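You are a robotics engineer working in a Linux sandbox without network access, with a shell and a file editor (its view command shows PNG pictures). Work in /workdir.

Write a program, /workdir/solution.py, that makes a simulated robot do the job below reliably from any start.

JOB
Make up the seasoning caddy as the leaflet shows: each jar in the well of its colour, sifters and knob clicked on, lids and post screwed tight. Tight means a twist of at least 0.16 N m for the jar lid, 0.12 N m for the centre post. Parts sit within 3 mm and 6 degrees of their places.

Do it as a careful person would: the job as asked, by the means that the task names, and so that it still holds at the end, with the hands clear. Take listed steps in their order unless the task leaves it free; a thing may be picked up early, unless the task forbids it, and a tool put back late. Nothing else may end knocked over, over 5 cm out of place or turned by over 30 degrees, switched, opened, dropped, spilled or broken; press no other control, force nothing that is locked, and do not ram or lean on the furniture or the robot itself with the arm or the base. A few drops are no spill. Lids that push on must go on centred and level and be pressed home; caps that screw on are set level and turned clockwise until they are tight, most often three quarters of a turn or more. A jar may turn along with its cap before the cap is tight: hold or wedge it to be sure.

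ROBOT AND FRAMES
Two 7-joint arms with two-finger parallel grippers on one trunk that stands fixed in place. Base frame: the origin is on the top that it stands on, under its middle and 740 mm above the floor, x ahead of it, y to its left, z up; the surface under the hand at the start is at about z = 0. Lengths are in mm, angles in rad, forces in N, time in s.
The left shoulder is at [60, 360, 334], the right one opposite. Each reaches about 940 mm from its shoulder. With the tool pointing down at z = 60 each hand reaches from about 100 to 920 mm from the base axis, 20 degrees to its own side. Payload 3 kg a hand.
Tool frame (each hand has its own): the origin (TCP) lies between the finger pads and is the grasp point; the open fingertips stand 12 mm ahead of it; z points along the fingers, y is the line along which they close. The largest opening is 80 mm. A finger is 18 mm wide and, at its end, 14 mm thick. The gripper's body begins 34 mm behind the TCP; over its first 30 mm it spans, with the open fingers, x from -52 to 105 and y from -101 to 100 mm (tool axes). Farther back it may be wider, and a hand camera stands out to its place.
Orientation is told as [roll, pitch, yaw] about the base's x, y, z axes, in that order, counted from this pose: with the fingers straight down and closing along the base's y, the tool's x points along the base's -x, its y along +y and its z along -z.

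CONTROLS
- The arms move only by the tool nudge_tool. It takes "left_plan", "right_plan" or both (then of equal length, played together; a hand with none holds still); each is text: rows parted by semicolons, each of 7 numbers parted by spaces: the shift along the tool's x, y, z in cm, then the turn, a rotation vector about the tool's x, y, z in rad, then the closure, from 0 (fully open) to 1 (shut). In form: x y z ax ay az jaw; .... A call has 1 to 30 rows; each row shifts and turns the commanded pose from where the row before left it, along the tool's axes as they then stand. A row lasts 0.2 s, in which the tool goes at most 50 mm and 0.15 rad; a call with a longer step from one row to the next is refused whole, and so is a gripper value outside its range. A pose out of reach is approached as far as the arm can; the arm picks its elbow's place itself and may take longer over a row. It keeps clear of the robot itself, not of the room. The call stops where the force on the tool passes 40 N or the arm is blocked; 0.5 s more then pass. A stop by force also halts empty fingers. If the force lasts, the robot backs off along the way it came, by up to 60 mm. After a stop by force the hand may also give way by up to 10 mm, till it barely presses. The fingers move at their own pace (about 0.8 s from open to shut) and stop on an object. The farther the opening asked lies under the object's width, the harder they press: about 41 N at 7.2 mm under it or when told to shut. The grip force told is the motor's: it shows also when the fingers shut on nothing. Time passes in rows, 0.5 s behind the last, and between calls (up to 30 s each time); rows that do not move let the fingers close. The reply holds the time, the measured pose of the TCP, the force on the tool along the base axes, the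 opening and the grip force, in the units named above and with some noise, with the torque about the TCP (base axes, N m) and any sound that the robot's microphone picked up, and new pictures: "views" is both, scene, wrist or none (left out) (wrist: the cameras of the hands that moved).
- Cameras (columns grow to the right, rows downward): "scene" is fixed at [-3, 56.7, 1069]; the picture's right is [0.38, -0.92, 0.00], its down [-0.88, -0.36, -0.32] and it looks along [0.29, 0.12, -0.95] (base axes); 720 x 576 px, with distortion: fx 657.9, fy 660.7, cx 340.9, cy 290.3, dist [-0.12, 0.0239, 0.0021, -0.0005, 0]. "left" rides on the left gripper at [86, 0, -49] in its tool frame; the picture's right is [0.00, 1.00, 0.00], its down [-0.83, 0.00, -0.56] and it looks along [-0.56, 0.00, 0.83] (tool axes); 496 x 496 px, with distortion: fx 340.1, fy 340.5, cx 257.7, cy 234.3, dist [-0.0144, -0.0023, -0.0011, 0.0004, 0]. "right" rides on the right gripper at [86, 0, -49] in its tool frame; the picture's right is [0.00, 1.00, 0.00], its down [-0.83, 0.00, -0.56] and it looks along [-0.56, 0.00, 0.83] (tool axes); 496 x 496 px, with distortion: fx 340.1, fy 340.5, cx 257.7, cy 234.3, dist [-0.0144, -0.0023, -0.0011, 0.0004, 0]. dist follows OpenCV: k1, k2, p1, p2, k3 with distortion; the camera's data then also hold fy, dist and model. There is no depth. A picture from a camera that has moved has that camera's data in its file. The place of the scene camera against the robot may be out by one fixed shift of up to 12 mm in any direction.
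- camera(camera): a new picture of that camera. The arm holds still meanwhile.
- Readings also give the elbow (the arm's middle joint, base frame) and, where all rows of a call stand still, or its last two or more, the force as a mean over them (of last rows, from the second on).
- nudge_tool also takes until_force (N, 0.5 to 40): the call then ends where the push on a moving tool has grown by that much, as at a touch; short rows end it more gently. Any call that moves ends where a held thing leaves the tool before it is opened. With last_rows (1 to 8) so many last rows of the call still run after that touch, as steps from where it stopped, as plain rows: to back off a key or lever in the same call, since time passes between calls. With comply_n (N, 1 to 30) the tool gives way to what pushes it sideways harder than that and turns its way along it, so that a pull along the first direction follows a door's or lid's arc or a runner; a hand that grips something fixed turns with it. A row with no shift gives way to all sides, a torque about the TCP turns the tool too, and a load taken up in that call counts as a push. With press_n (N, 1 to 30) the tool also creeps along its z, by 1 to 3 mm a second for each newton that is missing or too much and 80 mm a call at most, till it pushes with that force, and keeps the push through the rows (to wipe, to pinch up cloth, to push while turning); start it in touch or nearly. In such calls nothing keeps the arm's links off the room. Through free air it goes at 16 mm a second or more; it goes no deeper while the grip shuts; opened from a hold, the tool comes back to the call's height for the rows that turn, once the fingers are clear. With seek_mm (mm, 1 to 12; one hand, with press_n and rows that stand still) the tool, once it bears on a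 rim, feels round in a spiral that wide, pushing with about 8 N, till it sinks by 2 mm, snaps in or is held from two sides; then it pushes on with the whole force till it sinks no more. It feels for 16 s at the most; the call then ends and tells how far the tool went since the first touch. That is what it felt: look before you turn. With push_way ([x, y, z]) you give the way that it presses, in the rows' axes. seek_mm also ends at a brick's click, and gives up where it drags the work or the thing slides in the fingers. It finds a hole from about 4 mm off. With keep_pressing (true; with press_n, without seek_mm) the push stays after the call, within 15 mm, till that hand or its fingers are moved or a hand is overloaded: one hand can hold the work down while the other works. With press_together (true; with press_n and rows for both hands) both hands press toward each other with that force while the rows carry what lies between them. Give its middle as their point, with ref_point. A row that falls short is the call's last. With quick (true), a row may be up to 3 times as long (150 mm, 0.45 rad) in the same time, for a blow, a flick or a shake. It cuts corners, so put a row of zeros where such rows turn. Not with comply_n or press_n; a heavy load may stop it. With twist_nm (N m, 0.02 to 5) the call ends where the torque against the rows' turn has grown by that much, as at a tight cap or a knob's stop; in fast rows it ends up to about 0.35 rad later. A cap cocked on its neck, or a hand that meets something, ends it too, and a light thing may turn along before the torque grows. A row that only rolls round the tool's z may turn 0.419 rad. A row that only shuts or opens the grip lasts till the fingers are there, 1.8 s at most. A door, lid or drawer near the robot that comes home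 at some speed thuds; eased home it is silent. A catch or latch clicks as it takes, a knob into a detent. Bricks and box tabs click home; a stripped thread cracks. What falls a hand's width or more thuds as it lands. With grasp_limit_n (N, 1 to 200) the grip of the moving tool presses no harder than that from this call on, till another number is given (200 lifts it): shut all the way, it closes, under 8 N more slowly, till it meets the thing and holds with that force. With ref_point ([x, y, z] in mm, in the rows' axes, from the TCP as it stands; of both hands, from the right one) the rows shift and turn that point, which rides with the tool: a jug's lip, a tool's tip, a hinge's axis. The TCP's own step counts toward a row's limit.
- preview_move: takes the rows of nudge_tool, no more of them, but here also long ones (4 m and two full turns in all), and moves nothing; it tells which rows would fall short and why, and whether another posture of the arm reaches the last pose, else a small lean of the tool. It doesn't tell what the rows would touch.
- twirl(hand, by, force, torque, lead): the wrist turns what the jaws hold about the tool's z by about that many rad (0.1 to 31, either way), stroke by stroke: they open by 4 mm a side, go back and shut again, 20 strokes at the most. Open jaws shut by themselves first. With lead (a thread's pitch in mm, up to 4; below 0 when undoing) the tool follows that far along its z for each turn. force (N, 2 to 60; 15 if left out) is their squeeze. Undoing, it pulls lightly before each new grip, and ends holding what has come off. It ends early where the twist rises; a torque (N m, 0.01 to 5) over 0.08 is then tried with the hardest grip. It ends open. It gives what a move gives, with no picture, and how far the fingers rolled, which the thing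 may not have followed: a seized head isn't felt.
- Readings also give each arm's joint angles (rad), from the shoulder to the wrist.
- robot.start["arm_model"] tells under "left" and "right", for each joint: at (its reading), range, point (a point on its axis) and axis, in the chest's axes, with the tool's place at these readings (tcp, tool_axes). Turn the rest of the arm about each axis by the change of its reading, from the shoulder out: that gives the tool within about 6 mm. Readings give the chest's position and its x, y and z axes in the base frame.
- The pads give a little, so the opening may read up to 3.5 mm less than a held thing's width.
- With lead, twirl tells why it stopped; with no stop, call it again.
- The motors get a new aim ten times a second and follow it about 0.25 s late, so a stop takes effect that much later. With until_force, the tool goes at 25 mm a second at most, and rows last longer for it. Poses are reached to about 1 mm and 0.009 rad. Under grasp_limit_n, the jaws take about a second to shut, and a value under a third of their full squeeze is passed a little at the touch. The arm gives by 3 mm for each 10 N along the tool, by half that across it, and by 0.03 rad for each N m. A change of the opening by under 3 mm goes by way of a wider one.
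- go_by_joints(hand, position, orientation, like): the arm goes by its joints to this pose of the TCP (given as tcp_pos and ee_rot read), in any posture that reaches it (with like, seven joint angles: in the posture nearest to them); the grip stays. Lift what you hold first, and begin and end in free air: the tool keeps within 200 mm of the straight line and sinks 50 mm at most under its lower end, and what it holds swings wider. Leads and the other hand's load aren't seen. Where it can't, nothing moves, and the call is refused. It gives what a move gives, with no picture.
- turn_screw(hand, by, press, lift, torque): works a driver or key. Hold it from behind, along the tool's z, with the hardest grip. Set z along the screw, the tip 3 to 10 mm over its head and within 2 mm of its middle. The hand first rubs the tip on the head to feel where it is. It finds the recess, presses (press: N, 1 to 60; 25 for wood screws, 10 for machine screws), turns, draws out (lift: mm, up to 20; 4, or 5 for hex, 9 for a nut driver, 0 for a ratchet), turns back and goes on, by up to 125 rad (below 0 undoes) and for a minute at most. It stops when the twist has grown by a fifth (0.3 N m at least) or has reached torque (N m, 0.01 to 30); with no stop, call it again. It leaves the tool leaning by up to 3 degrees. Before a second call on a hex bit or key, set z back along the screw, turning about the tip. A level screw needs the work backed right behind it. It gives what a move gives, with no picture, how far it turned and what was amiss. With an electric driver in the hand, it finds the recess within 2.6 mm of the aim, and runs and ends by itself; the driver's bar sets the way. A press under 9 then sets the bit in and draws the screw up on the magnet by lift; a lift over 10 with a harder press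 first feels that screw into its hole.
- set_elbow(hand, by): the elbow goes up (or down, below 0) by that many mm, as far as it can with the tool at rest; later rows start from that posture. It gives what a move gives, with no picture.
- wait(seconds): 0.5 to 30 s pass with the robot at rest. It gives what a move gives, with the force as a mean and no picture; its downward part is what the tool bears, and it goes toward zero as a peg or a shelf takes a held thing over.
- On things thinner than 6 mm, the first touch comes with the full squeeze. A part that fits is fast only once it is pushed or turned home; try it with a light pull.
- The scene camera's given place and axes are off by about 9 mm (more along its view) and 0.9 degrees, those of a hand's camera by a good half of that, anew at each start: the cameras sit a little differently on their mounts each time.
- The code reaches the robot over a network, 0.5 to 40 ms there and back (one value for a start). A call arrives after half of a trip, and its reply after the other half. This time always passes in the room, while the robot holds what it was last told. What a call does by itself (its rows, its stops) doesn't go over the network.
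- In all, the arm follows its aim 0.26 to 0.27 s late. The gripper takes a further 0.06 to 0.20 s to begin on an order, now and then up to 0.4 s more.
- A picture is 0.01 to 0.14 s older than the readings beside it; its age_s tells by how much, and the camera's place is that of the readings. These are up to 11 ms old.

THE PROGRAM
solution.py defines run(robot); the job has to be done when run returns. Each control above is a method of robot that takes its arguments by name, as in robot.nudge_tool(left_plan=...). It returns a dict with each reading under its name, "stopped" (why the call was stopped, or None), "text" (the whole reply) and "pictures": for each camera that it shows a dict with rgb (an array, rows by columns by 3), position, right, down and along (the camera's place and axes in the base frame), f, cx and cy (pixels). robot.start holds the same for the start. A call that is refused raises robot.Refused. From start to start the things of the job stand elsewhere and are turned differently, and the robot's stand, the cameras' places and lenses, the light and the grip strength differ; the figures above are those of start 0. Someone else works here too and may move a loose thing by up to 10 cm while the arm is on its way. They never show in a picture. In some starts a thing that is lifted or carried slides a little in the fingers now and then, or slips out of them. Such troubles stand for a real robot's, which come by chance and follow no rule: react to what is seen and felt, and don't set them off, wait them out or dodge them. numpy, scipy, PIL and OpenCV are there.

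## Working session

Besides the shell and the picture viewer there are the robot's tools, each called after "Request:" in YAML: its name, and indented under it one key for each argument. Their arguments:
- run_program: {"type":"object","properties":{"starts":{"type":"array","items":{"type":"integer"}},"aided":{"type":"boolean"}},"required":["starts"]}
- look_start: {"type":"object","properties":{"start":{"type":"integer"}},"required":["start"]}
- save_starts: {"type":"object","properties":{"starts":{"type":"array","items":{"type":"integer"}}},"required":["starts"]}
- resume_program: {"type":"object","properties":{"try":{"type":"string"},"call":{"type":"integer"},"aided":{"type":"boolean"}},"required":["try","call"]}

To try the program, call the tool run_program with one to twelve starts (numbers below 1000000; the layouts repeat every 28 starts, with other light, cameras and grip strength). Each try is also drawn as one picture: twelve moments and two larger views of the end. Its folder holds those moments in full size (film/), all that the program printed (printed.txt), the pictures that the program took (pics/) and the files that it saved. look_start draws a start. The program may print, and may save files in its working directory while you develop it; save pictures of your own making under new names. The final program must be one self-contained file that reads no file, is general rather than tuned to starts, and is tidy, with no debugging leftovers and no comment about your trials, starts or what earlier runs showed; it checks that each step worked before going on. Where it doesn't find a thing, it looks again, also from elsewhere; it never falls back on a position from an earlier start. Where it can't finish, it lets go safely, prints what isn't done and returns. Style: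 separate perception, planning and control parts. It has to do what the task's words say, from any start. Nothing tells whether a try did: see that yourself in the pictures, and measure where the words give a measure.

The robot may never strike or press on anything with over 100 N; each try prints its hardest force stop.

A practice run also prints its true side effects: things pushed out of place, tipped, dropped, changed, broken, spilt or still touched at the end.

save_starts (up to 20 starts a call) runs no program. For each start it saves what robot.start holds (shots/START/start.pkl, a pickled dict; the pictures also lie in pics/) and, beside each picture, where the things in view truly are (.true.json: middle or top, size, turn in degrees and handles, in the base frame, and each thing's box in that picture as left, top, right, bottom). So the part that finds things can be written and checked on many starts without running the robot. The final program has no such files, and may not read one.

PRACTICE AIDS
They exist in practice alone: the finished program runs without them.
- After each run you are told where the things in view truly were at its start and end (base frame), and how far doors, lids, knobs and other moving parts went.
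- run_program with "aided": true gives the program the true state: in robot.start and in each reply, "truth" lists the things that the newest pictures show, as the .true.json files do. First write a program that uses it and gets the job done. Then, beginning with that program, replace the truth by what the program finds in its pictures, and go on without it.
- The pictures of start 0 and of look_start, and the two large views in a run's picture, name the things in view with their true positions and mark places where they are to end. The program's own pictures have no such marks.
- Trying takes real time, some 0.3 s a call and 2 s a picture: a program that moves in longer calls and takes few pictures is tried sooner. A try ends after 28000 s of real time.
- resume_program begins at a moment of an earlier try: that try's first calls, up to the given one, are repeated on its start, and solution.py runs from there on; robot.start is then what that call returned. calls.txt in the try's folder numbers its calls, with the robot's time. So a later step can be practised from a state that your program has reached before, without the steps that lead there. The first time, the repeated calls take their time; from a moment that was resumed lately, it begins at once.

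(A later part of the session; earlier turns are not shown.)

```bash
cd /workdir; ls; ls dev; ls runs; cat dev/kin.py; cat dev/ctl0.py
```

```text
dev
pics
runs
shots
solution.py
start0
__pycache__
cal19.pkl
ctl0.py
dev
k0.py
kin.py
leaf.jpg
m.jpg
m2.jpg
mont.py
pp.sh
runs
sheet.py
sheet0.jpg
sheet1.jpg
sheet2.jpg
sheet3.jpg
sheet4.jpg
sheet5.jpg
sheet6.jpg
t1.py
t2.py
t3.py
v0.py
v1.py
002_start1
004_start0
005_start15
006_start19
007_start19
008_start1
008_start2
008_start3
008_start4
008_start5
008_start6
import numpy as np
from scipy.spatial.transform import Rotation as Rot
R0=np.diag([-1.,1,-1])
def rot_of(e): return Rot.from_euler('xyz',e).as_matrix()@R0
def eul_of(R): return Rot.from_matrix(R@R0).as_euler('xyz')
def rz(a):
    a=np.asarray(a,float);c,s=np.cos(a),np.sin(a);R=np.zeros(a.shape+(3,3))
    R[...,0,0]=c;R[...,0,1]=-s;R[...,1,0]=s;R[...,1,1]=c;R[...,2,2]=1;return R
def ry(a):
    a=np.asarray(a,float);c,s=np.cos(a),np.sin(a);R=np.zeros(a.shape+(3,3))
    R[...,0,0]=c;R[...,0,2]=s;R[...,2,0]=-s;R[...,2,2]=c;R[...,1,1]=1;return R
def wrap(a): return (a+np.pi)%(2*np.pi)-np.pi
RANGE=np.array([[-2.86234, 2.86234], [-1.72788, 1.72788], [-2.86234, 2.86234], [0.10472, 3.03687], [-2.86234, 2.86234], [-0.57596, 3.12414], [-3.64774, 2.07694]])
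UP=np.array([82.5,0,316]);FO=np.array([-82.5,0,384]);WR=np.array([-88.,0,207])
SPH=[ # frame, centre, radius
(0,(0,-80,0),55),(0,(0,-30,0),58),(0,(0,0,-120),60),(0,(0,0,-180),60),(0,(0,-35,-65),58),
(1,(0,30,0),58),(1,(0,80,0),55),(1,(0,35,65),58),(1,(0,0,120),58),(1,(0,0,170),57),
(2,(0,0,216),58),(2,(25,15,262),55),(2,(82,60,316),54),(2,(82,20,316),54),
(3,(0,-20,0),54),(3,(0,-60,0),54),(3,(-82,0,100),57),(3,(-55,-18,40),56),(3,(-82,0,55),55),
(4,(0,30,0),48),(4,(0,82,0),48),(4,(0,0,-225),55),(4,(0,45,-180),42),(4,(0,78,-135),32),(4,(0,88,-95),30),(4,(0,92,-55),32),
(5,(0,-9,0),48),(5,(-45,0,0),45),(5,(-88,0,-38),45),(5,(-88,0,0),45),(5,(-88,0,35),45),(5,(-88,0,75),45)]
class Arm:
    def __init__(s,h):
        s.h=h;k=1 if h=='right' else -1
        s.sign=np.array([k,1,k,1,k,1,k.__float__()]);s.S=np.array([60.,-360*k,334])
    def frames(s,q):
        t=np.asarray(q)*s.sign;Rs=[];R=np.eye(3)
        for i in range(7):
            R=R@(rz if i%2==0 else ry)(t[...,i]);Rs.append(R)
        E=s.S+Rs[2]@UP;W=E+Rs[3]@FO;P=W+Rs[5]@WR
        S=s.S+0*E
        return Rs,[S,S,S,E,W,W,P]
    def fk(s,q):
        Rs,O=s.frames(q);return O[6],Rs[6]
    def jac(s,q):
        Rs,O=s.frames(q);J=np.zeros((6,7))
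        for i in range(7):
            a=Rs[i][:,2 if i%2==0 else 1]*s.sign[i]
            J[:3,i]=np.cross(a,O[6]-O[i])/1000;J[3:,i]=a
        return J
    def spheres(s,q):
        Rs,O=s.frames(q)
        return np.stack([O[f]+Rs[f]@np.array(c,float) for f,c,r in SPH],-2),np.array([r for f,c,r in SPH])
    def ik(s,p,R,n=72):
        q7=np.linspace(*RANGE[6],n);t7=q7*s.sign[6]
        R6=R@rz(-t7);v=p-R6@WR-s.S
        L1,L2=np.linalg.norm(UP),np.linalg.norm(FO)
        c=((v*v).sum(1)-L1**2-L2**2)/(2*L1*L2)
        t4=np.arctan2(82.5,316)+np.arctan2(82.5,384)+np.arccos(np.clip(c,-1,1))
        v4=FO+ry(-t4)@UP;v6=np.einsum('nji,nj->ni',R6,v)
        sn=-v6[:,1]/v4[:,0];ok=(abs(c)<1)&(abs(sn)<=1);a=np.arcsin(np.clip(sn,-1,1));out=[]
        for t5 in(a,wrap(np.pi-a)):
            t6=np.arctan2(v4[:,0]*np.cos(t5),v4[:,2])-np.arctan2(v6[:,0],v6[:,2]);t6=wrap(t6-1.27)+1.27
            R3=R6@ry(-t6)@rz(-t5)@ry(-t4)
            t2=np.arccos(np.clip(R3[:,2,2],-1,1));t1=np.arctan2(R3[:,1,2],R3[:,0,2]);t3=np.arctan2(R3[:,2,1],-R3[:,2,0])
            out.append(np.stack([t1,t2,t3,t4,t5,t6,t7],1)[ok])
            out.append(np.stack([wrap(t1+np.pi),-t2,wrap(t3+np.pi),t4,t5,t6,t7],1)[ok])
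        q=np.concatenate(out)*s.sign
        return q[((q>=RANGE[:,0])&(q<=RANGE[:,1])).all(1)]
def project(pic,X):
    X=np.asarray(X,float)-pic['position'];x=X@pic['right'];y=X@pic['down'];z=X@pic['along']
    x=x/z;y=y/z;k1,k2,p1,p2,k3=pic['dist'];r=x*x+y*y;f=1+k1*r+k2*r*r+k3*r**3
    return np.stack([pic['f']*(x*f+2*p1*x*y+p2*(r+2*x*x))+pic['cx'],pic['fy']*(y*f+p1*(r+2*y*y)+2*p2*x*y)+pic['cy']],-1),z
import numpy as np,time,pickle
from kin import *
np.set_printoptions(precision=3,suppress=True,linewidth=170)
class C:
    def __init__(s,robot):
        s.r=robot;s.st=robot.start;s.log=[];s.cmd={}
        for h in['left','right']: s.sync(h)
        s.jaw={h:(0 if s.st[h+'_opening']>75 else 1) for h in s.cmd}
    def pose(s,h): return np.array(s.st[h+'_tcp_pos']),rot_of(s.st[h+'_ee_rot'])
    def q(s,h): return np.array(s.st[h+'_joint angles'])
    def sync(s,h): s.cmd[h]=s.pose(h)
    def rows(s,h,p,R,jaw,step=45,astep=0.14,hold=0):
        p0,Ra=s.cmd[h];rv=Rot.from_matrix(Ra.T@R).as_rotvec();p=np.array(p,float)
        n=int(max(np.linalg.norm(p-p0)/step,np.linalg.norm(rv)/astep))+1
        rows=[];Rc=Ra
        for i in range(n):
            rows.append([*(Rc.T@(p-p0)/n/10),*(rv/n),jaw]);Rc=Rc@Rot.from_rotvec(rv/n).as_matrix()
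        rows+=[[0]*6+[jaw]]*hold
        return ';'.join(' '.join(f'{v:.5f}' for v in r) for r in rows)
    def show(s,tag,h,res,dt=0):
        base=('time','left_','right_','chest')
        extra=[l for l in res['text'].split('\n') if not l.startswith(base) and 'joints allow' not in l and not l.startswith('pictures')]
        p,R=s.pose(h);pc,Rc=s.cmd[h]
        print(f"[{tag}] t={s.st['time']} real={dt:.1f} {h} p={p} e={np.array(s.st[h+'_ee_rot'])} err={p-pc} {Rot.from_matrix(R@Rc.T).as_rotvec()} F={s.st[h+'_contact_force']} T={s.st[h+'_torque']} op={s.st[h+'_opening']} gf={s.st[h+'_gripper_force']} q={s.q(h)} stopped={res['stopped']}",*extra,flush=True)
    def call(s,tag,h,name,**k):
        t=time.time()
        try: res=getattr(s.r,name)(**k)
        except s.r.Refused as e:
            print(f'[{tag}] REFUSED',e);return None
        s.log.append((tag,name,k,{a:b for a,b in res.items()}))
        if 'left_tcp_pos' in res: s.st=res
        s.dt=time.time()-t
        return res
    def move(s,h,p,R=None,jaw=None,step=45,astep=.14,hold=0,tag='move',**k):
        if R is None:R=s.cmd[h][1]
        R=np.array(R,float)
        if R.ndim==1:R=rot_of(R)
        if jaw is not None:s.jaw[h]=jaw
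        res=s.call(tag,h,'nudge_tool',**{h+'_plan':s.rows(h,p,R,s.jaw[h],step,astep,hold)},**k)
        if res is None:return None
        s.cmd[h]=(np.array(p,float),R);s.show(tag,h,res,s.dt)
        if res['stopped'] or 'out of reach' in res['text']: s.sync(h)
        return res
    def rel(s,h,d,**k): return s.move(h,s.cmd[h][0]+np.array(d),**k)
    def joints(s,h,p,e,like=None,tag='joints'):
        k=dict(hand=h,position=[float(x) for x in p],orientation=[float(x) for x in e])
        if like is not None:k['like']=[float(x) for x in like]
        res=s.call(tag,h,'go_by_joints',**k)
        if res is None:return None
        s.cmd[h]=(np.array(p,float),rot_of(e));s.show(tag,h,res,s.dt);return res
    def other(s,h,name,**k):
        res=s.call(name,h,name,**k)
        if res is not None:s.show(name,h,res,s.dt)
        return res
    def preview(s,h,p,e,tag='prev'):
        t=time.time()
        res=s.r.preview_move(**{h+'_plan':s.rows(h,p,rot_of(e),s.jaw[h],1e4,1e4)})
        print(f'[{tag}] {p} {e} {time.time()-t:.1f}',res['text'],flush=True);return res
    def truth(s,name):
        return [t for t in s.st['truth'] if name in t['name']]
    def save(s): pickle.dump(s.log,open('log.pkl','wb'))
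    def exact(s,h,p,R=None,tol=.4,n=3,views='none',**k):
        p=np.array(p,float)
        if R is None:R=s.cmd[h][1]
        R=np.array(R,float)
        if R.ndim==1:R=rot_of(R)
        s.move(h,p,R,hold=1,**k)
        for i in range(n):
            pm,Rm=s.pose(h)
            if np.linalg.norm(p-pm)<tol:break
            s.move(h,s.cmd[h][0]+(p-pm)*.8,hold=1,tag='  corr')
        if views!='none':s.call('pic',h,'camera',camera=h)
    def grip(s,h,jaw,**k): return s.move(h,s.cmd[h][0],jaw=jaw,tag='grip',**k)
    def T(s,name):
        for t in s.truth(name):print('   TRUTH',t)
```

```bash
cd /workdir; cat dev/v0.py; cat dev/v1.py; cat dev/mont.py; cat dev/pp.sh; cat solution.py
```

```text
import sys;sys.path.insert(0,'/workdir/dev')
from kin import *
import pickle,cv2
L=pickle.load(open('runs/006_start19/log.pkl','rb'))
P=[(t,h,p) for t,n,k,r in L for h,p in r['pictures'].items()]
def rect(pic,c,z,half,res):
    g=np.arange(-half,half,res);X,Y=np.meshgrid(g,g)
    uv,_=project(pic,np.stack([c[0]-Y,c[1]-X,np.full_like(X,z)],-1))
    return cv2.remap(pic['rgb'][:,:,::-1],uv[...,0].astype('f'),uv[...,1].astype('f'),cv2.INTER_CUBIC)
if __name__=='__main__':
    im=rect(P[4][2],(310,10),26,125,.25)
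    for k in range(0,1000,40): cv2.line(im,(k+20,495),(k+20,505),(0,0,0));cv2.line(im,(495,k+20),(505,k+20),(0,0,0))
    cv2.imwrite('dev/m.jpg',im)
from v0 import *
from scipy.optimize import least_squares
from scipy.ndimage import gaussian_filter1d
np.set_printoptions(precision=3,suppress=True,linewidth=170)
def corr(pic,d):
    Rc=np.stack([pic['right'],pic['down'],pic['along']],1);u,_,vt=np.linalg.svd(Rc);Rc=u@vt
    R=Rc@Rot.from_rotvec(d[3:]).as_matrix()
    return dict(pic,position=pic['position']+Rc@d[:3],right=R[:,0],down=R[:,1],along=R[:,2])
def model(g):
    x,y,yaw,z,rw,hw,rt,ht,wt,zt=g;Pn=[];T=[]
    for k in range(5):
        R=rz(yaw+k*2*np.pi/5)
        for c,a,b,n1,n2,zz in [(rw,hw,hw,6,6,z),(rt,ht,wt,2,6,z+zt)]:
            for s in(-1,1):
                for t in np.linspace(-.75,.75,n2): Pn.append(R@[c+s*a,t*b,zz]+[x,y,0]);T.append(R[:,1])
                for t in np.linspace(-.75,.75,n1) if n1>2 else(-.3,.3): Pn.append(R@[c+t*a,s*b,zz]+[x,y,0]);T.append(R[:,0])
    return np.array(Pn),np.array(T)
def edges(pic,X,T,reach):
    uv,_=project(pic,X);t=project(pic,X+T)[0]-uv;t/=np.linalg.norm(t,axis=1)[:,None];n=t[:,::-1]*[1,-1]
    s=np.arange(-reach-2,reach+2.01,.5);im=pic['rgb'].astype('f');pr=0
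    for o in(-1.5,0,1.5):
        q=uv[:,None]+n[:,None]*s[None,:,None]+t[:,None]*o
        pr=pr+cv2.remap(im,q[...,0].astype('f'),q[...,1].astype('f'),cv2.INTER_CUBIC)/3
    g=np.linalg.norm(gaussian_filter1d(pr,1.2,axis=1,order=1,mode='nearest'),axis=2)/(pr.mean((1,2))[:,None]+10)
    w=np.exp(-.5*(s/reach*1.2)**2)*(abs(s)<=reach);pk=(g>=np.roll(g,1,1))&(g>=np.roll(g,-1,1))
    k=np.clip(np.argmax(g*w*pk,1),1,len(s)-2);i=np.arange(len(k));a,b,c=g[i,k-1],g[i,k],g[i,k+1]
    off=s[k]+.25*(a-c)/np.minimum(a-2*b+c,-1e-9)
    return uv+n*off[:,None],n,(b>.03)&(abs(off)<reach)
if __name__=='__main__':
    V=[(h,p) for t,h,p in P if t.startswith('caddy')]
    x=np.r_[310,10,np.pi,26,73,23,104.5,5,17,0,np.zeros(12)]
    cam=lambda x,h,p:corr(p,x[10:16] if h=='left' else x[16:22])
    for it,reach in enumerate([10,10,6,4,3,2,2,2]):
        X,T=model(x[:10]);M=[edges(cam(x,h,p),X,T,reach) for h,p in V]
        free=np.r_[0:3,10:22] if it<3 else np.arange(22)
        def res(v,sep=False):
            y=x.copy();y[free]=v;X,_=model(y[:10])
            r=[(((project(cam(y,h,p),X)[0]-m)*n).sum(1))[ok] for (h,p),(m,n,ok) in zip(V,M)]
            return r if sep else np.concatenate(r)
        s=least_squares(res,x[free],loss='cauchy',f_scale=reach/6,x_scale='jac');x[free]=s.x
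        print(reach,x,np.median(abs(s.fun)))
    print([round(float(np.median(abs(r))),2) for r in res(x,True)])
    for (h,p),(m,n,ok) in zip(V,M):
        def r1(v):
            y=x.copy();y[:4]+=v;return ((project(cam(y,h,p),model(y[:10])[0])[0]-m)*n).sum(1)[ok]
        s=least_squares(r1,np.zeros(4),loss='cauchy',f_scale=.3);print(h,s.x,np.median(abs(s.fun)))
    pickle.dump(x,open('dev/cal19.pkl','wb'))
import sys,cv2,numpy as np
# usage: mont.py out cols scale files...
out=sys.argv[1];cols=int(sys.argv[2]);sc=float(sys.argv[3]);ims=[]
for f in sys.argv[4:]:
    im=cv2.imread(f)
    im=cv2.resize(im,None,fx=sc,fy=sc,interpolation=cv2.INTER_CUBIC if sc>1 else cv2.INTER_AREA)
    cv2.putText(im,f.split('/')[-1][:-4],(5,16),0,0.5,(0,255,255),1)
    ims.append(im)
H=max(i.shape[0] for i in ims);W=max(i.shape[1] for i in ims)
rows=(len(ims)+cols-1)//cols
M=np.zeros((rows*H,cols*W,3),np.uint8)
for k,i in enumerate(ims):
    M[k//cols*H:k//cols*H+i.shape[0],k%cols*W:k%cols*W+i.shape[1]]=i
cv2.imwrite(out,M,[1,92])
#!/bin/bash
# compact print of an experiment log
sed -E -e 's/ q=\[[^]]*\]//' -e 's/stops so far: [0-9]+, the hardest at [0-9]+ N//' -e 's/stopped=None//' -e 's/  +/ /g' -e "s/'size': \[[^]]*\], //" "$1"
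import sys;sys.path.insert(0,'/workdir/dev')
from ctl0 import *
import os
def run(robot):
    t=time.time();print('T0',t%10000,os.cpu_count())
    c=C(robot)
    for i in range(3):
        c.other('left','wait',seconds=4)
    t1=time.time();c.call('p','left','camera',camera='left');c.call('p','left','camera',camera='right');print('pics',time.time()-t1)
    print('T1',time.time()%10000)
```

View /workdir/dev/sheet0.jpg

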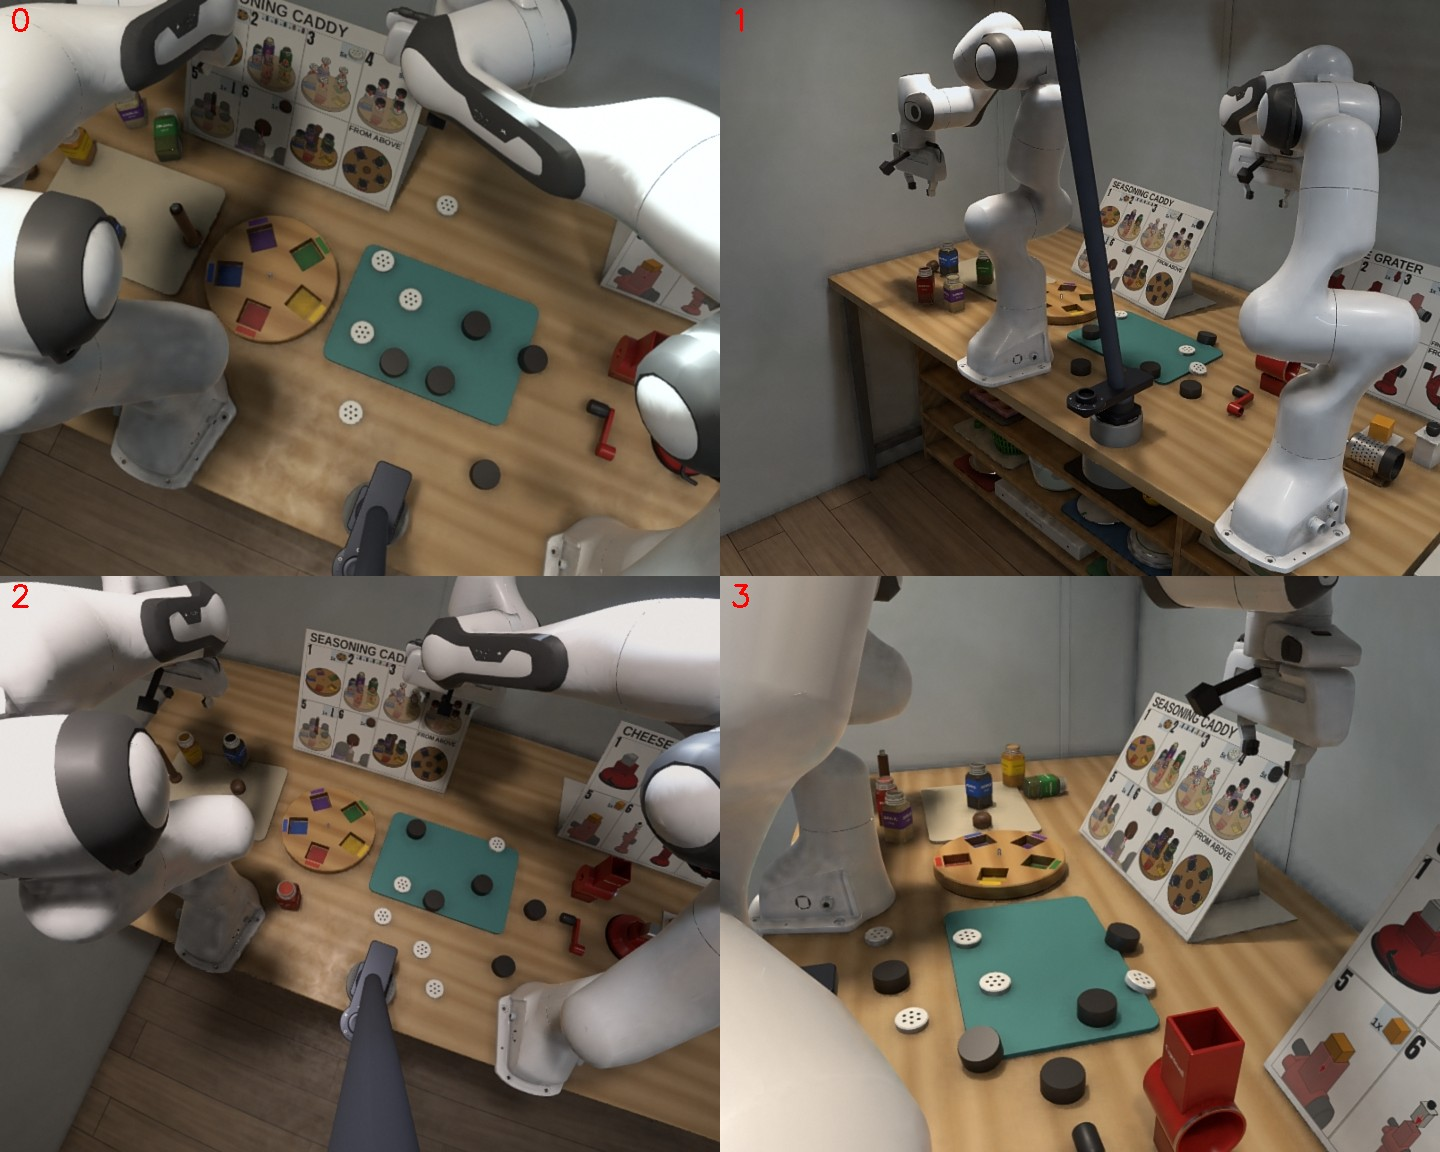

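```bash
cd /workdir; ls runs/007_start19 runs/007_start19/pics runs/006_start19/pics | head -120; ls shots/0 shots/0/pics; cat shots/0/pics/000_scene.true.json | head -c 3000
```

```text
runs/006_start19/pics:
000_left.json
000_left.png
000_right.json
000_right.png
000_scene.json
000_scene.png
003_left.json
003_left.png
005_left.json
005_left.png
006_left.json
006_left.png
008_left.json
008_left.png
010_left.json
010_left.png
011_left.json
011_left.png
014_left.json
014_left.png
015_left.json
015_left.png
016_left.json
016_left.png
022_right.json
022_right.png
023_right.json
023_right.png
025_right.json
025_right.png
026_right.json
026_right.png
028_right.json
028_right.png
029_right.json
029_right.png
031_right.json
031_right.png
032_right.json
032_right.png

runs/007_start19:
calls.txt
film
film.png
log.pkl
pics
printed.txt
solution.py

runs/007_start19/pics:
000_left.json
000_left.png
000_right.json
000_right.png
000_scene.json
000_scene.png
003_right.json
003_right.png
007_right.json
007_right.png
008_right.json
008_right.png
009_right.json
009_right.png
018_right.json
018_right.png
019_right.json
019_right.png
021_right.json
021_right.png
021_scene.json
021_scene.png
023_right.json
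023_right.png
029_right.json
029_right.png
030_right.json
030_right.png
031_right.json
031_right.png
037_right.json
037_right.png
044_left.json
044_left.png
051_left.json
051_left.png
052_left.json
052_left.png
054_left.json
054_left.png
060_left.json
060_left.png
065_left.json
065_left.png
066_left.json
066_left.png
068_left.json
068_left.png
069_left.json
069_left.png
072_left.json
072_left.png
072_scene.json
072_scene.png
080_left.json
080_left.png
086_left.json
086_left.png
092_left.json
092_left.png
093_left.json
093_left.png
096_left.json
096_left.png
096_scene.json
096_scene.png
shots/0:
pics
start.pkl

shots/0/pics:
000_left.json
000_left.png
000_left.true.json
000_right.json
000_right.png
000_right.true.json
000_scene.json
000_scene.png
000_scene.true.json
{"time_s": 0.0, "things": [{"name": "caddy base", "centre": [292.0, 302.0, 20.0], "size": [225.0, 226.0, 40.0], "yaw": -90.0, "tilt": 0, "foot_top_z": [0.0, 40.0], "box": [204, 215, 337, 345]}, {"name": "turmeric jar", "centre": [384.0, 731.0, 56.0], "size": [44.0, 44.0, 96.0], "yaw": 99.0, "tilt": 0, "foot_top_z": [8.0, 104.0], "box": [57, 126, 98, 168]}, {"name": "oregano jar", "centre": [477.0, 597.0, 22.0], "size": [44.0, 44.0, 96.0], "yaw": 120.0, "tilt": 90, "foot_top_z": [0.0, 44.0], "box": [153, 107, 183, 163]}, {"name": "garlic jar", "centre": [495.0, 680.0, 48.0], "size": [44.0, 44.0, 96.0], "yaw": -54.0, "tilt": 0, "foot_top_z": [0.0, 96.0], "box": [114, 92, 149, 130]}, {"name": "pepper jar", "centre": [252.0, 595.0, 56.0], "size": [44.0, 44.0, 96.0], "yaw": -81.0, "tilt": 0, "foot_top_z": [8.0, 104.0], "box": [107, 214, 127, 248]}, {"name": "sifter", "centre": [133.0, 93.0, 5.0], "size": [39.0, 39.0, 9.0], "yaw": 141.0, "tilt": 0, "foot_top_z": [0.0, 9.0], "box": [339, 400, 363, 425]}, {"name": "jar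 lid", "centre": [233.0, 57.0, 19.0], "size": [47.0, 47.0, 21.0], "yaw": -90.0, "tilt": 0, "foot_top_z": [8.0, 29.0], "box": [379, 347, 409, 378]}, {"name": "sifter", "centre": [262.0, 124.0, 13.0], "size": [39.0, 39.0, 9.0], "yaw": 46.0, "tilt": 0, "foot_top_z": [8.0, 17.0], "box": [351, 321, 374, 345]}, {"name": "jar lid", "centre": [233.0, -23.0, 19.0], "size": [47.0, 47.0, 21.0], "yaw": -90.0, "tilt": 0, "foot_top_z": [8.0, 29.0], "box": [425, 365, 455, 397]}, {"name": "sifter", "centre": [539.0, 69.0, 5.0], "size": [39.0, 39.0, 9.0], "yaw": 92.0, "tilt": 0, "foot_top_z": [0.0, 9.0], "box": [436, 195, 458, 217]}, {"name": "jar lid", "centre": [343.0, -48.0, 19.0], "size": [47.0, 47.0, 21.0], "yaw": 116.0, "tilt": 0, "foot_top_z": [8.0, 29.0], "box": [461, 310, 491, 341]}, {"name": "sifter", "centre": [393.0, 137.0, 13.0], "size": [39.0, 39.0, 9.0], "yaw": 27.0, "tilt": 0, "foot_top_z": [8.0, 17.0], "box": [372, 250, 394, 273]}, {"name": "jar lid", "centre": [121.0, -141.0, 11.0], "size": [47.0, 47.0, 21.0], "yaw": 50.0, "tilt": 0, "foot_top_z": [0.0, 21.0], "box": [469, 459, 502, 490]}, {"name": "sifter", "centre": [346.0, 69.0, 13.0], "size": [39.0, 39.0, 9.0], "yaw": -94.0, "tilt": 0, "foot_top_z": [8.0, 17.0], "box": [399, 288, 422, 311]}, {"name": "jar lid", "centre": [324.0, -155.0, 16.0], "size": [47.0, 47.0, 21.0], "yaw": -54.0, "tilt": 14, "foot_top_z": [-2.0, 34.0], "box": [517, 345, 548, 374]}, {"name": "centre post", "centre": [309.0, 463.0, 77.0], "size": [34.0, 34.0, 137.0], "yaw": 159.0, "tilt": 0, "foot_top_z": [8.0, 145.0], "box": [169, 203, 203, 248]}]}
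```

```bash
cd /workdir; python dev/mont.py dev/m.jpg 4 0.8 runs/006_start19/pics/{003_left,006_left,011_left,014_left,016_left,022_right,026_right,029_right}.png runs/007_start19/pics/{009_right,019_right,052_left,066_left}.png; python - <<'E'
import json,glob
import numpy as np
for s in range(28):
    d={}
    for f in sorted(glob.glob(f'shots/{s}/pics/*.true.json')):
        for t in json.load(open(f))['things']:
            d[(t['name'],tuple(t['centre']))]=t
    names={}
    for (n,c),t in d.items(): names.setdefault(n,[]).append(t)
    out=[]
    for n,l in names.items():
        for t in l:
            if n=='caddy base': out.insert(0,f"C({t['centre'][0]:.0f},{t['centre'][1]:.0f})y{t['yaw']:.0f}")
            elif 'jar' in n and 'lid' not in n: out.append(f"{n[:3]}({t['centre'][0]:.0f},{t['centre'][1]:.0f}){'t%d'%t['tilt'] if t['tilt'] else ''}")
            elif 'knob' in n or 'post' in n: out.append(f"{n[-4:]}({t['centre'][0]:.0f},{t['centre'][1]:.0f}){'t%d'%t['tilt'] if t['tilt'] else ''}")
    print(s,' '.join(out))
E
```

```text
0 C(292,302)y-90 tur(384,731) ore(477,597)t90 gar(495,680) pep(252,595) post(309,463)
1 C(310,510)y-90 pap(65,784) tur(500,960) ore(252,772) gar(90,686) pep(213,899) post(232,664)
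2 C(310,210)y-90 pap(115,226) tur(389,623) pep(423,509) post(320,647) knob(342,468)
3 C(310,410)y-90 pap(128,682) tur(416,828) ore(475,763)t90 gar(145,589) pep(318,703)
4 C(260,460)y-90 pap(269,886) tur(238,632) ore(475,798) gar(265,734) pep(111,642)
5 C(292,308)y-88 pap(100,591) tur(413,633) ore(503,705)t90 gar(147,753) pep(346,503) post(292,724)
6 C(310,-90)y-90 tur(501,163) gar(100,1) pep(150,74)t90 post(258,61) knob(218,197)
7 C(295,503)y-91 pap(76,796) tur(172,1001) ore(124,570) gar(89,674) pep(397,834)
8 C(304,106)y-90 pap(309,267) tur(213,625)t90 gar(250,346) pep(168,249) post(415,517) knob(429,311)t24
9 C(310,210)y-90 pap(401,469) tur(318,614) ore(106,121) gar(266,712) pep(326,514)
10 C(275,411)y-92 pap(461,558)t90 ore(117,715)t90 pep(294,573) post(386,677) knob(116,825)
11 C(320,-91)y-87 pap(110,6) tur(201,422)t90 ore(356,213) gar(333,420) pep(400,77) post(60,235) knob(360,318)
12 C(329,228)y-93 pap(410,643) tur(71,489) gar(398,472) pep(257,410) post(391,551) knob(214,671)
13 C(310,-40)y-90 pap(76,96) tur(295,408) ore(173,269)t15 gar(386,230) pep(481,340)t90
14 C(315,309)y-89 pap(146,692)t90 tur(400,797) ore(410,581) gar(99,632) pep(253,521) post(259,751)
15 C(320,408)y-91 pap(284,579) tur(183,799)t90 ore(426,776) gar(354,565) pep(297,844)
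16 C(318,312)y-91 pap(417,756) tur(549,589) ore(152,698) gar(238,694) pep(316,721)
17 C(313,208)y-90 pap(529,495) gar(375,391) pep(209,740) post(347,515) knob(306,579)
18 C(335,418)y-89 pap(490,834)t90 tur(267,962) ore(210,888)t11 gar(109,646) pep(382,588) post(300,637)
19 C(310,10)y-90 pap(256,213) tur(111,231) ore(475,332)t90 gar(241,422) post(220,297)
20 C(328,-81)y-90 pap(254,256) tur(414,199) gar(150,-35) pep(253,149) post(254,73)
21 C(310,510)y-90 pap(72,521) tur(240,933) ore(139,796) gar(290,854) pep(398,842)
22 C(284,412)y91 ore(340,667) pep(371,767) knob(338,606)
23 C(310,210)y-90 pap(126,200) tur(238,518) gar(407,663) pep(287,392) post(389,430)
24 C(310,210)y-90 pap(126,497)t90 tur(177,555)t11 ore(393,653) gar(413,434) pep(333,437)
25 C(275,206)y-86 pap(367,601) tur(395,526) ore(276,425) gar(419,370) pep(215,639)
26 C(310,110)y-90 pap(466,587)t90 tur(258,515) gar(368,338) pep(391,629) post(306,305)
27 C(338,204)y-89 pap(259,528) tur(255,390) ore(463,488)t90 gar(143,630)t90 pep(259,748)
```

View /workdir/dev/m.jpg

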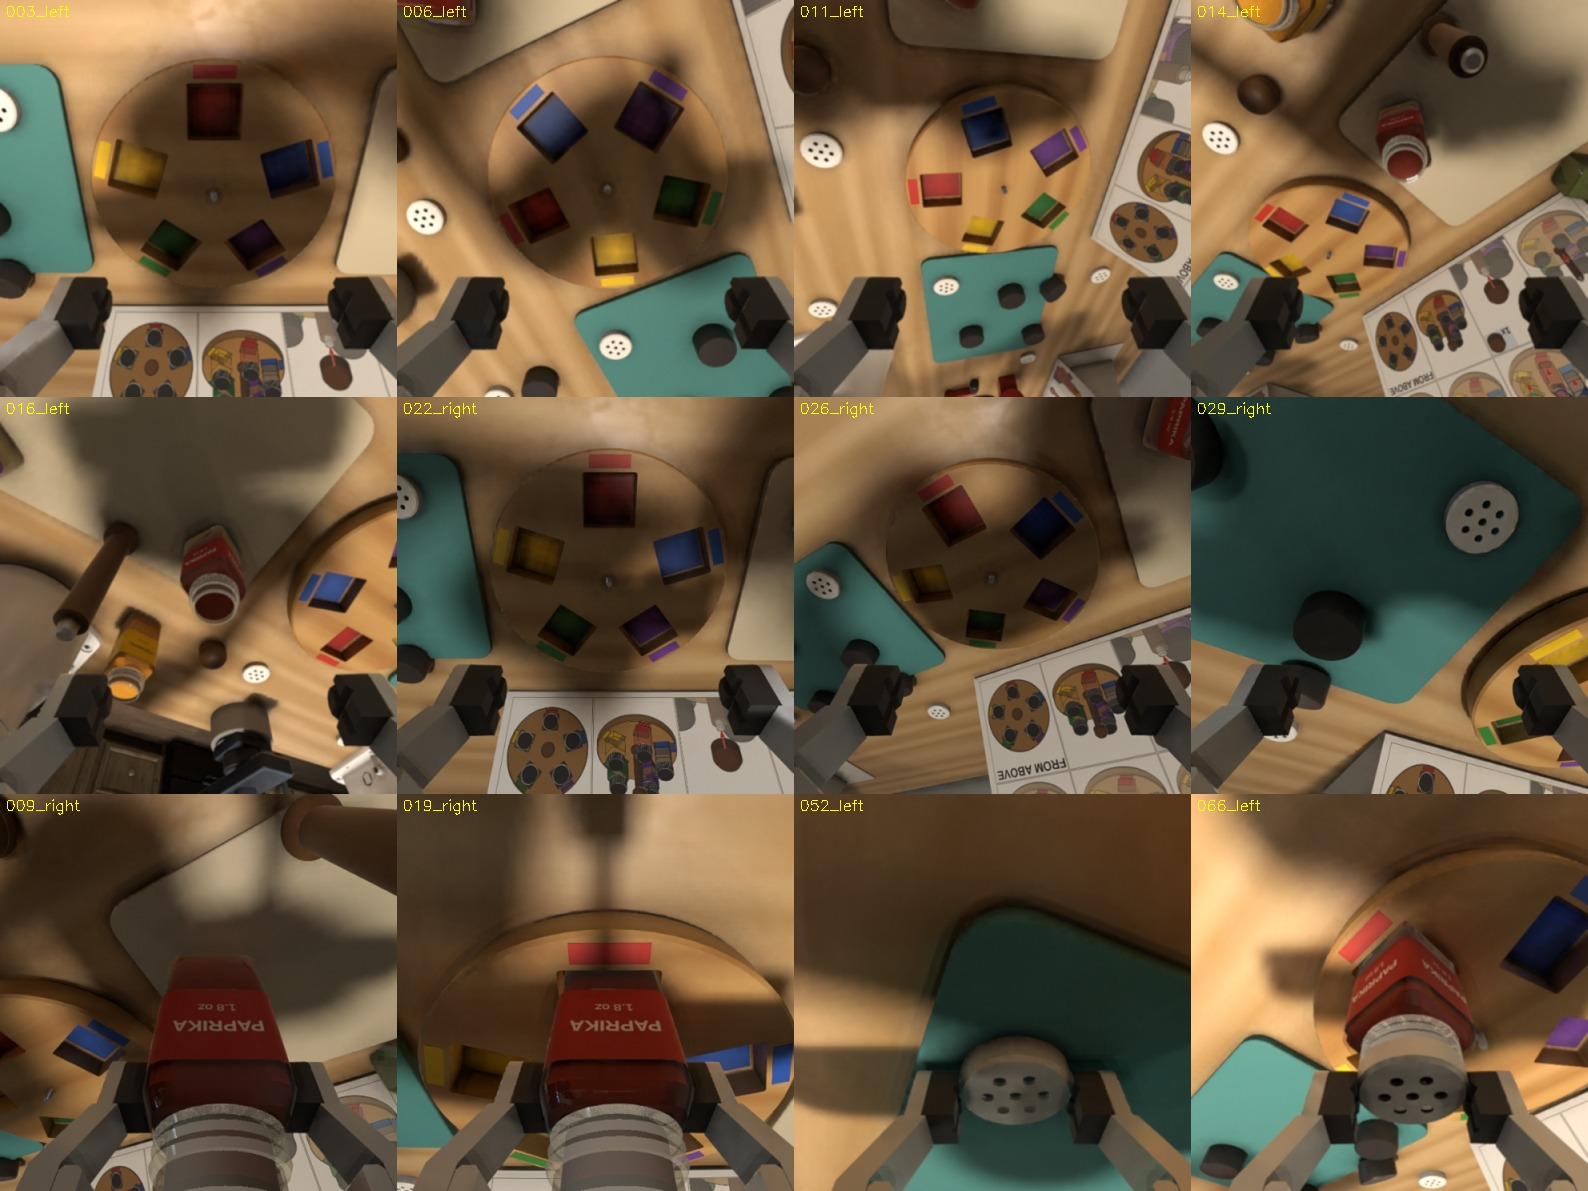

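```bash
cd /workdir; grep -h -i -E "joints\]|REFUSED|flip|elbow" runs/005_start15/printed.txt runs/004_start0/printed.txt runs/006_start19/printed.txt | cut -c1-420 | head -30; cat runs/005_start15/calls.txt | cut -c1-200 | tail -32; python - <<'E'
import pickle
s=pickle.load(open('shots/0/start.pkl','rb'))
print(s.keys()); print({k:(v if k!='rgb' else v.shape) for k,v in s['pictures']['left'].items()})
E
```

```text
[set_elbow] t=74.4 real=1.6 right p=[ 399.5 -399.8  349.8] e=[ 0.003 -0.004  0.   ] err=[-0.5  0.2 -0.2] [ 0.003 -0.004  0.   ] F=[-0.1, 0.8, 0.4] T=[0.02, -0.01, 0.0] op=80.1 gf=0.1 q=[ 0.979 -1.105 -0.859  2.587 -0.744  1.492  0.569] stopped=None
[set_elbow] t=78.2 real=1.2 right p=[ 399.8 -399.8  349.6] e=[ 0.004 -0.004  0.   ] err=[-0.2  0.2 -0.4] [ 0.004 -0.004  0.   ] F=[0.4, -0.6, 0.0] T=[-0.03, 0.03, 0.02] op=80.1 gf=0.2 q=[ 0.709 -0.888 -0.695  2.616 -0.536  1.318  0.368] stopped=None
[joints] t=86.9 real=5.3 left p=[245.  359.9 169.7] e=[0.    0.005 3.002] err=[ 0.  -0.1 -0.3] [-0.001 -0.005  0.002] F=[-0.2, -0.8, 0.5] T=[0.03, -0.02, 0.02] op=80.1 gf=0.1 q=[ 2.484  0.312 -2.616  2.859 -2.85  -0.569 -0.541] stopped=None
[joints] REFUSED it found no way there; nothing moved
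[joints] REFUSED it found no way there; nothing moved
['Refused', 'start']
left_elbow: [-28.1, 331.6, 644.1]
right_elbow: [213.7, -223.1, 587.8]
left_elbow: [14.8, 346.3, 658.5]
right_elbow: [213.7, -223.1, 587.8]
left_elbow: [22.3, 320.9, 655.9]
right_elbow: [213.7, -223.1, 587.8]
left_elbow: [-60.7, 338.9, 638.5]
right_elbow: [213.7, -223.1, 587.8]
left_elbow: [-119.1, 94.5, 393.6]
right_elbow: [213.7, -223.1, 587.8]
left_elbow: [-106.1, 89.9, 399.2]
right_elbow: [213.7, -223.1, 587.8]
left_elbow: [130.0, 135.6, 560.0]
right_elbow: [213.7, -223.1, 587.8]
left_elbow: [175.4, 224.9, 611.1]
right_elbow: [213.7, -223.1, 587.8]
left_elbow: [198.4, 257.9, 614.8]
right_elbow: [213.7, -223.1, 587.8]
left_elbow: [198.4, 257.9, 614.8]
right_elbow: [90.6, -311.4, 657.7]
left_elbow: [198.4, 257.9, 614.8]
right_elbow: [156.7, -200.4, 604.1]
left_elbow: [198.4, 257.9, 614.8]
right_elbow: [130.2, -239.8, 632.6]
25 62.4 s nudge_tool
26 64.3 s nudge_tool
27 66.5 s nudge_tool
28 68.6 s nudge_tool
29 71.3 s nudge_tool
30 73.3 s nudge_tool
31 74.4 s set_elbow
32 75.2 s nudge_tool
33 76.1 s nudge_tool
34 77.0 s nudge_tool
35 78.2 s set_elbow
36 80.7 s nudge_tool
37 80.7 s preview_move
38 80.7 s preview_move
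39 80.7 s preview_move
40 80.7 s preview_move
41 80.7 s preview_move
42 80.7 s preview_move
43 80.7 s preview_move
44 80.7 s preview_move
45 80.7 s preview_move
46 80.7 s preview_move
47 80.7 s preview_move
48 80.7 s preview_move
49 80.7 s preview_move
50 80.7 s preview_move
51 80.7 s preview_move
52 80.7 s preview_move
53 86.9 s go_by_joints
54 88.0 s nudge_tool
55 89.0 s nudge_tool
56 89.8 s nudge_tool
dict_keys(['stopped', 'text', 'time', 'left_tcp_pos', 'left_ee_rot', 'left_contact_force', 'left_torque', 'left_opening', 'left_gripper_force', 'left_joint angles', 'left_elbow', 'right_tcp_pos', 'right_ee_rot', 'right_contact_force', 'right_torque', 'right_opening', 'right_gripper_force', 'right_joint angles', 'right_elbow', 'chest position', 'chest axes', 'pictures', 'arm_model'])
{'position': array([381.9, 501.4, 352.8]), 'right': array([-5.e-04,  1.e+00, -4.e-04]), 'down': array([8.267e-01, 7.000e-04, 5.626e-01]), 'along': array([ 5.626e-01, -1.000e-04, -8.267e-01]), 'f': 340.1, 'cx': 257.7, 'cy': 234.3, 'fy': 340.5, 'dist': array([-0.0144, -0.0023, -0.0011,  0.0004,  0.    ]), 'model': 'radial', 'age_s': 0.109, 'rgb': (496, 496, 3)}
```

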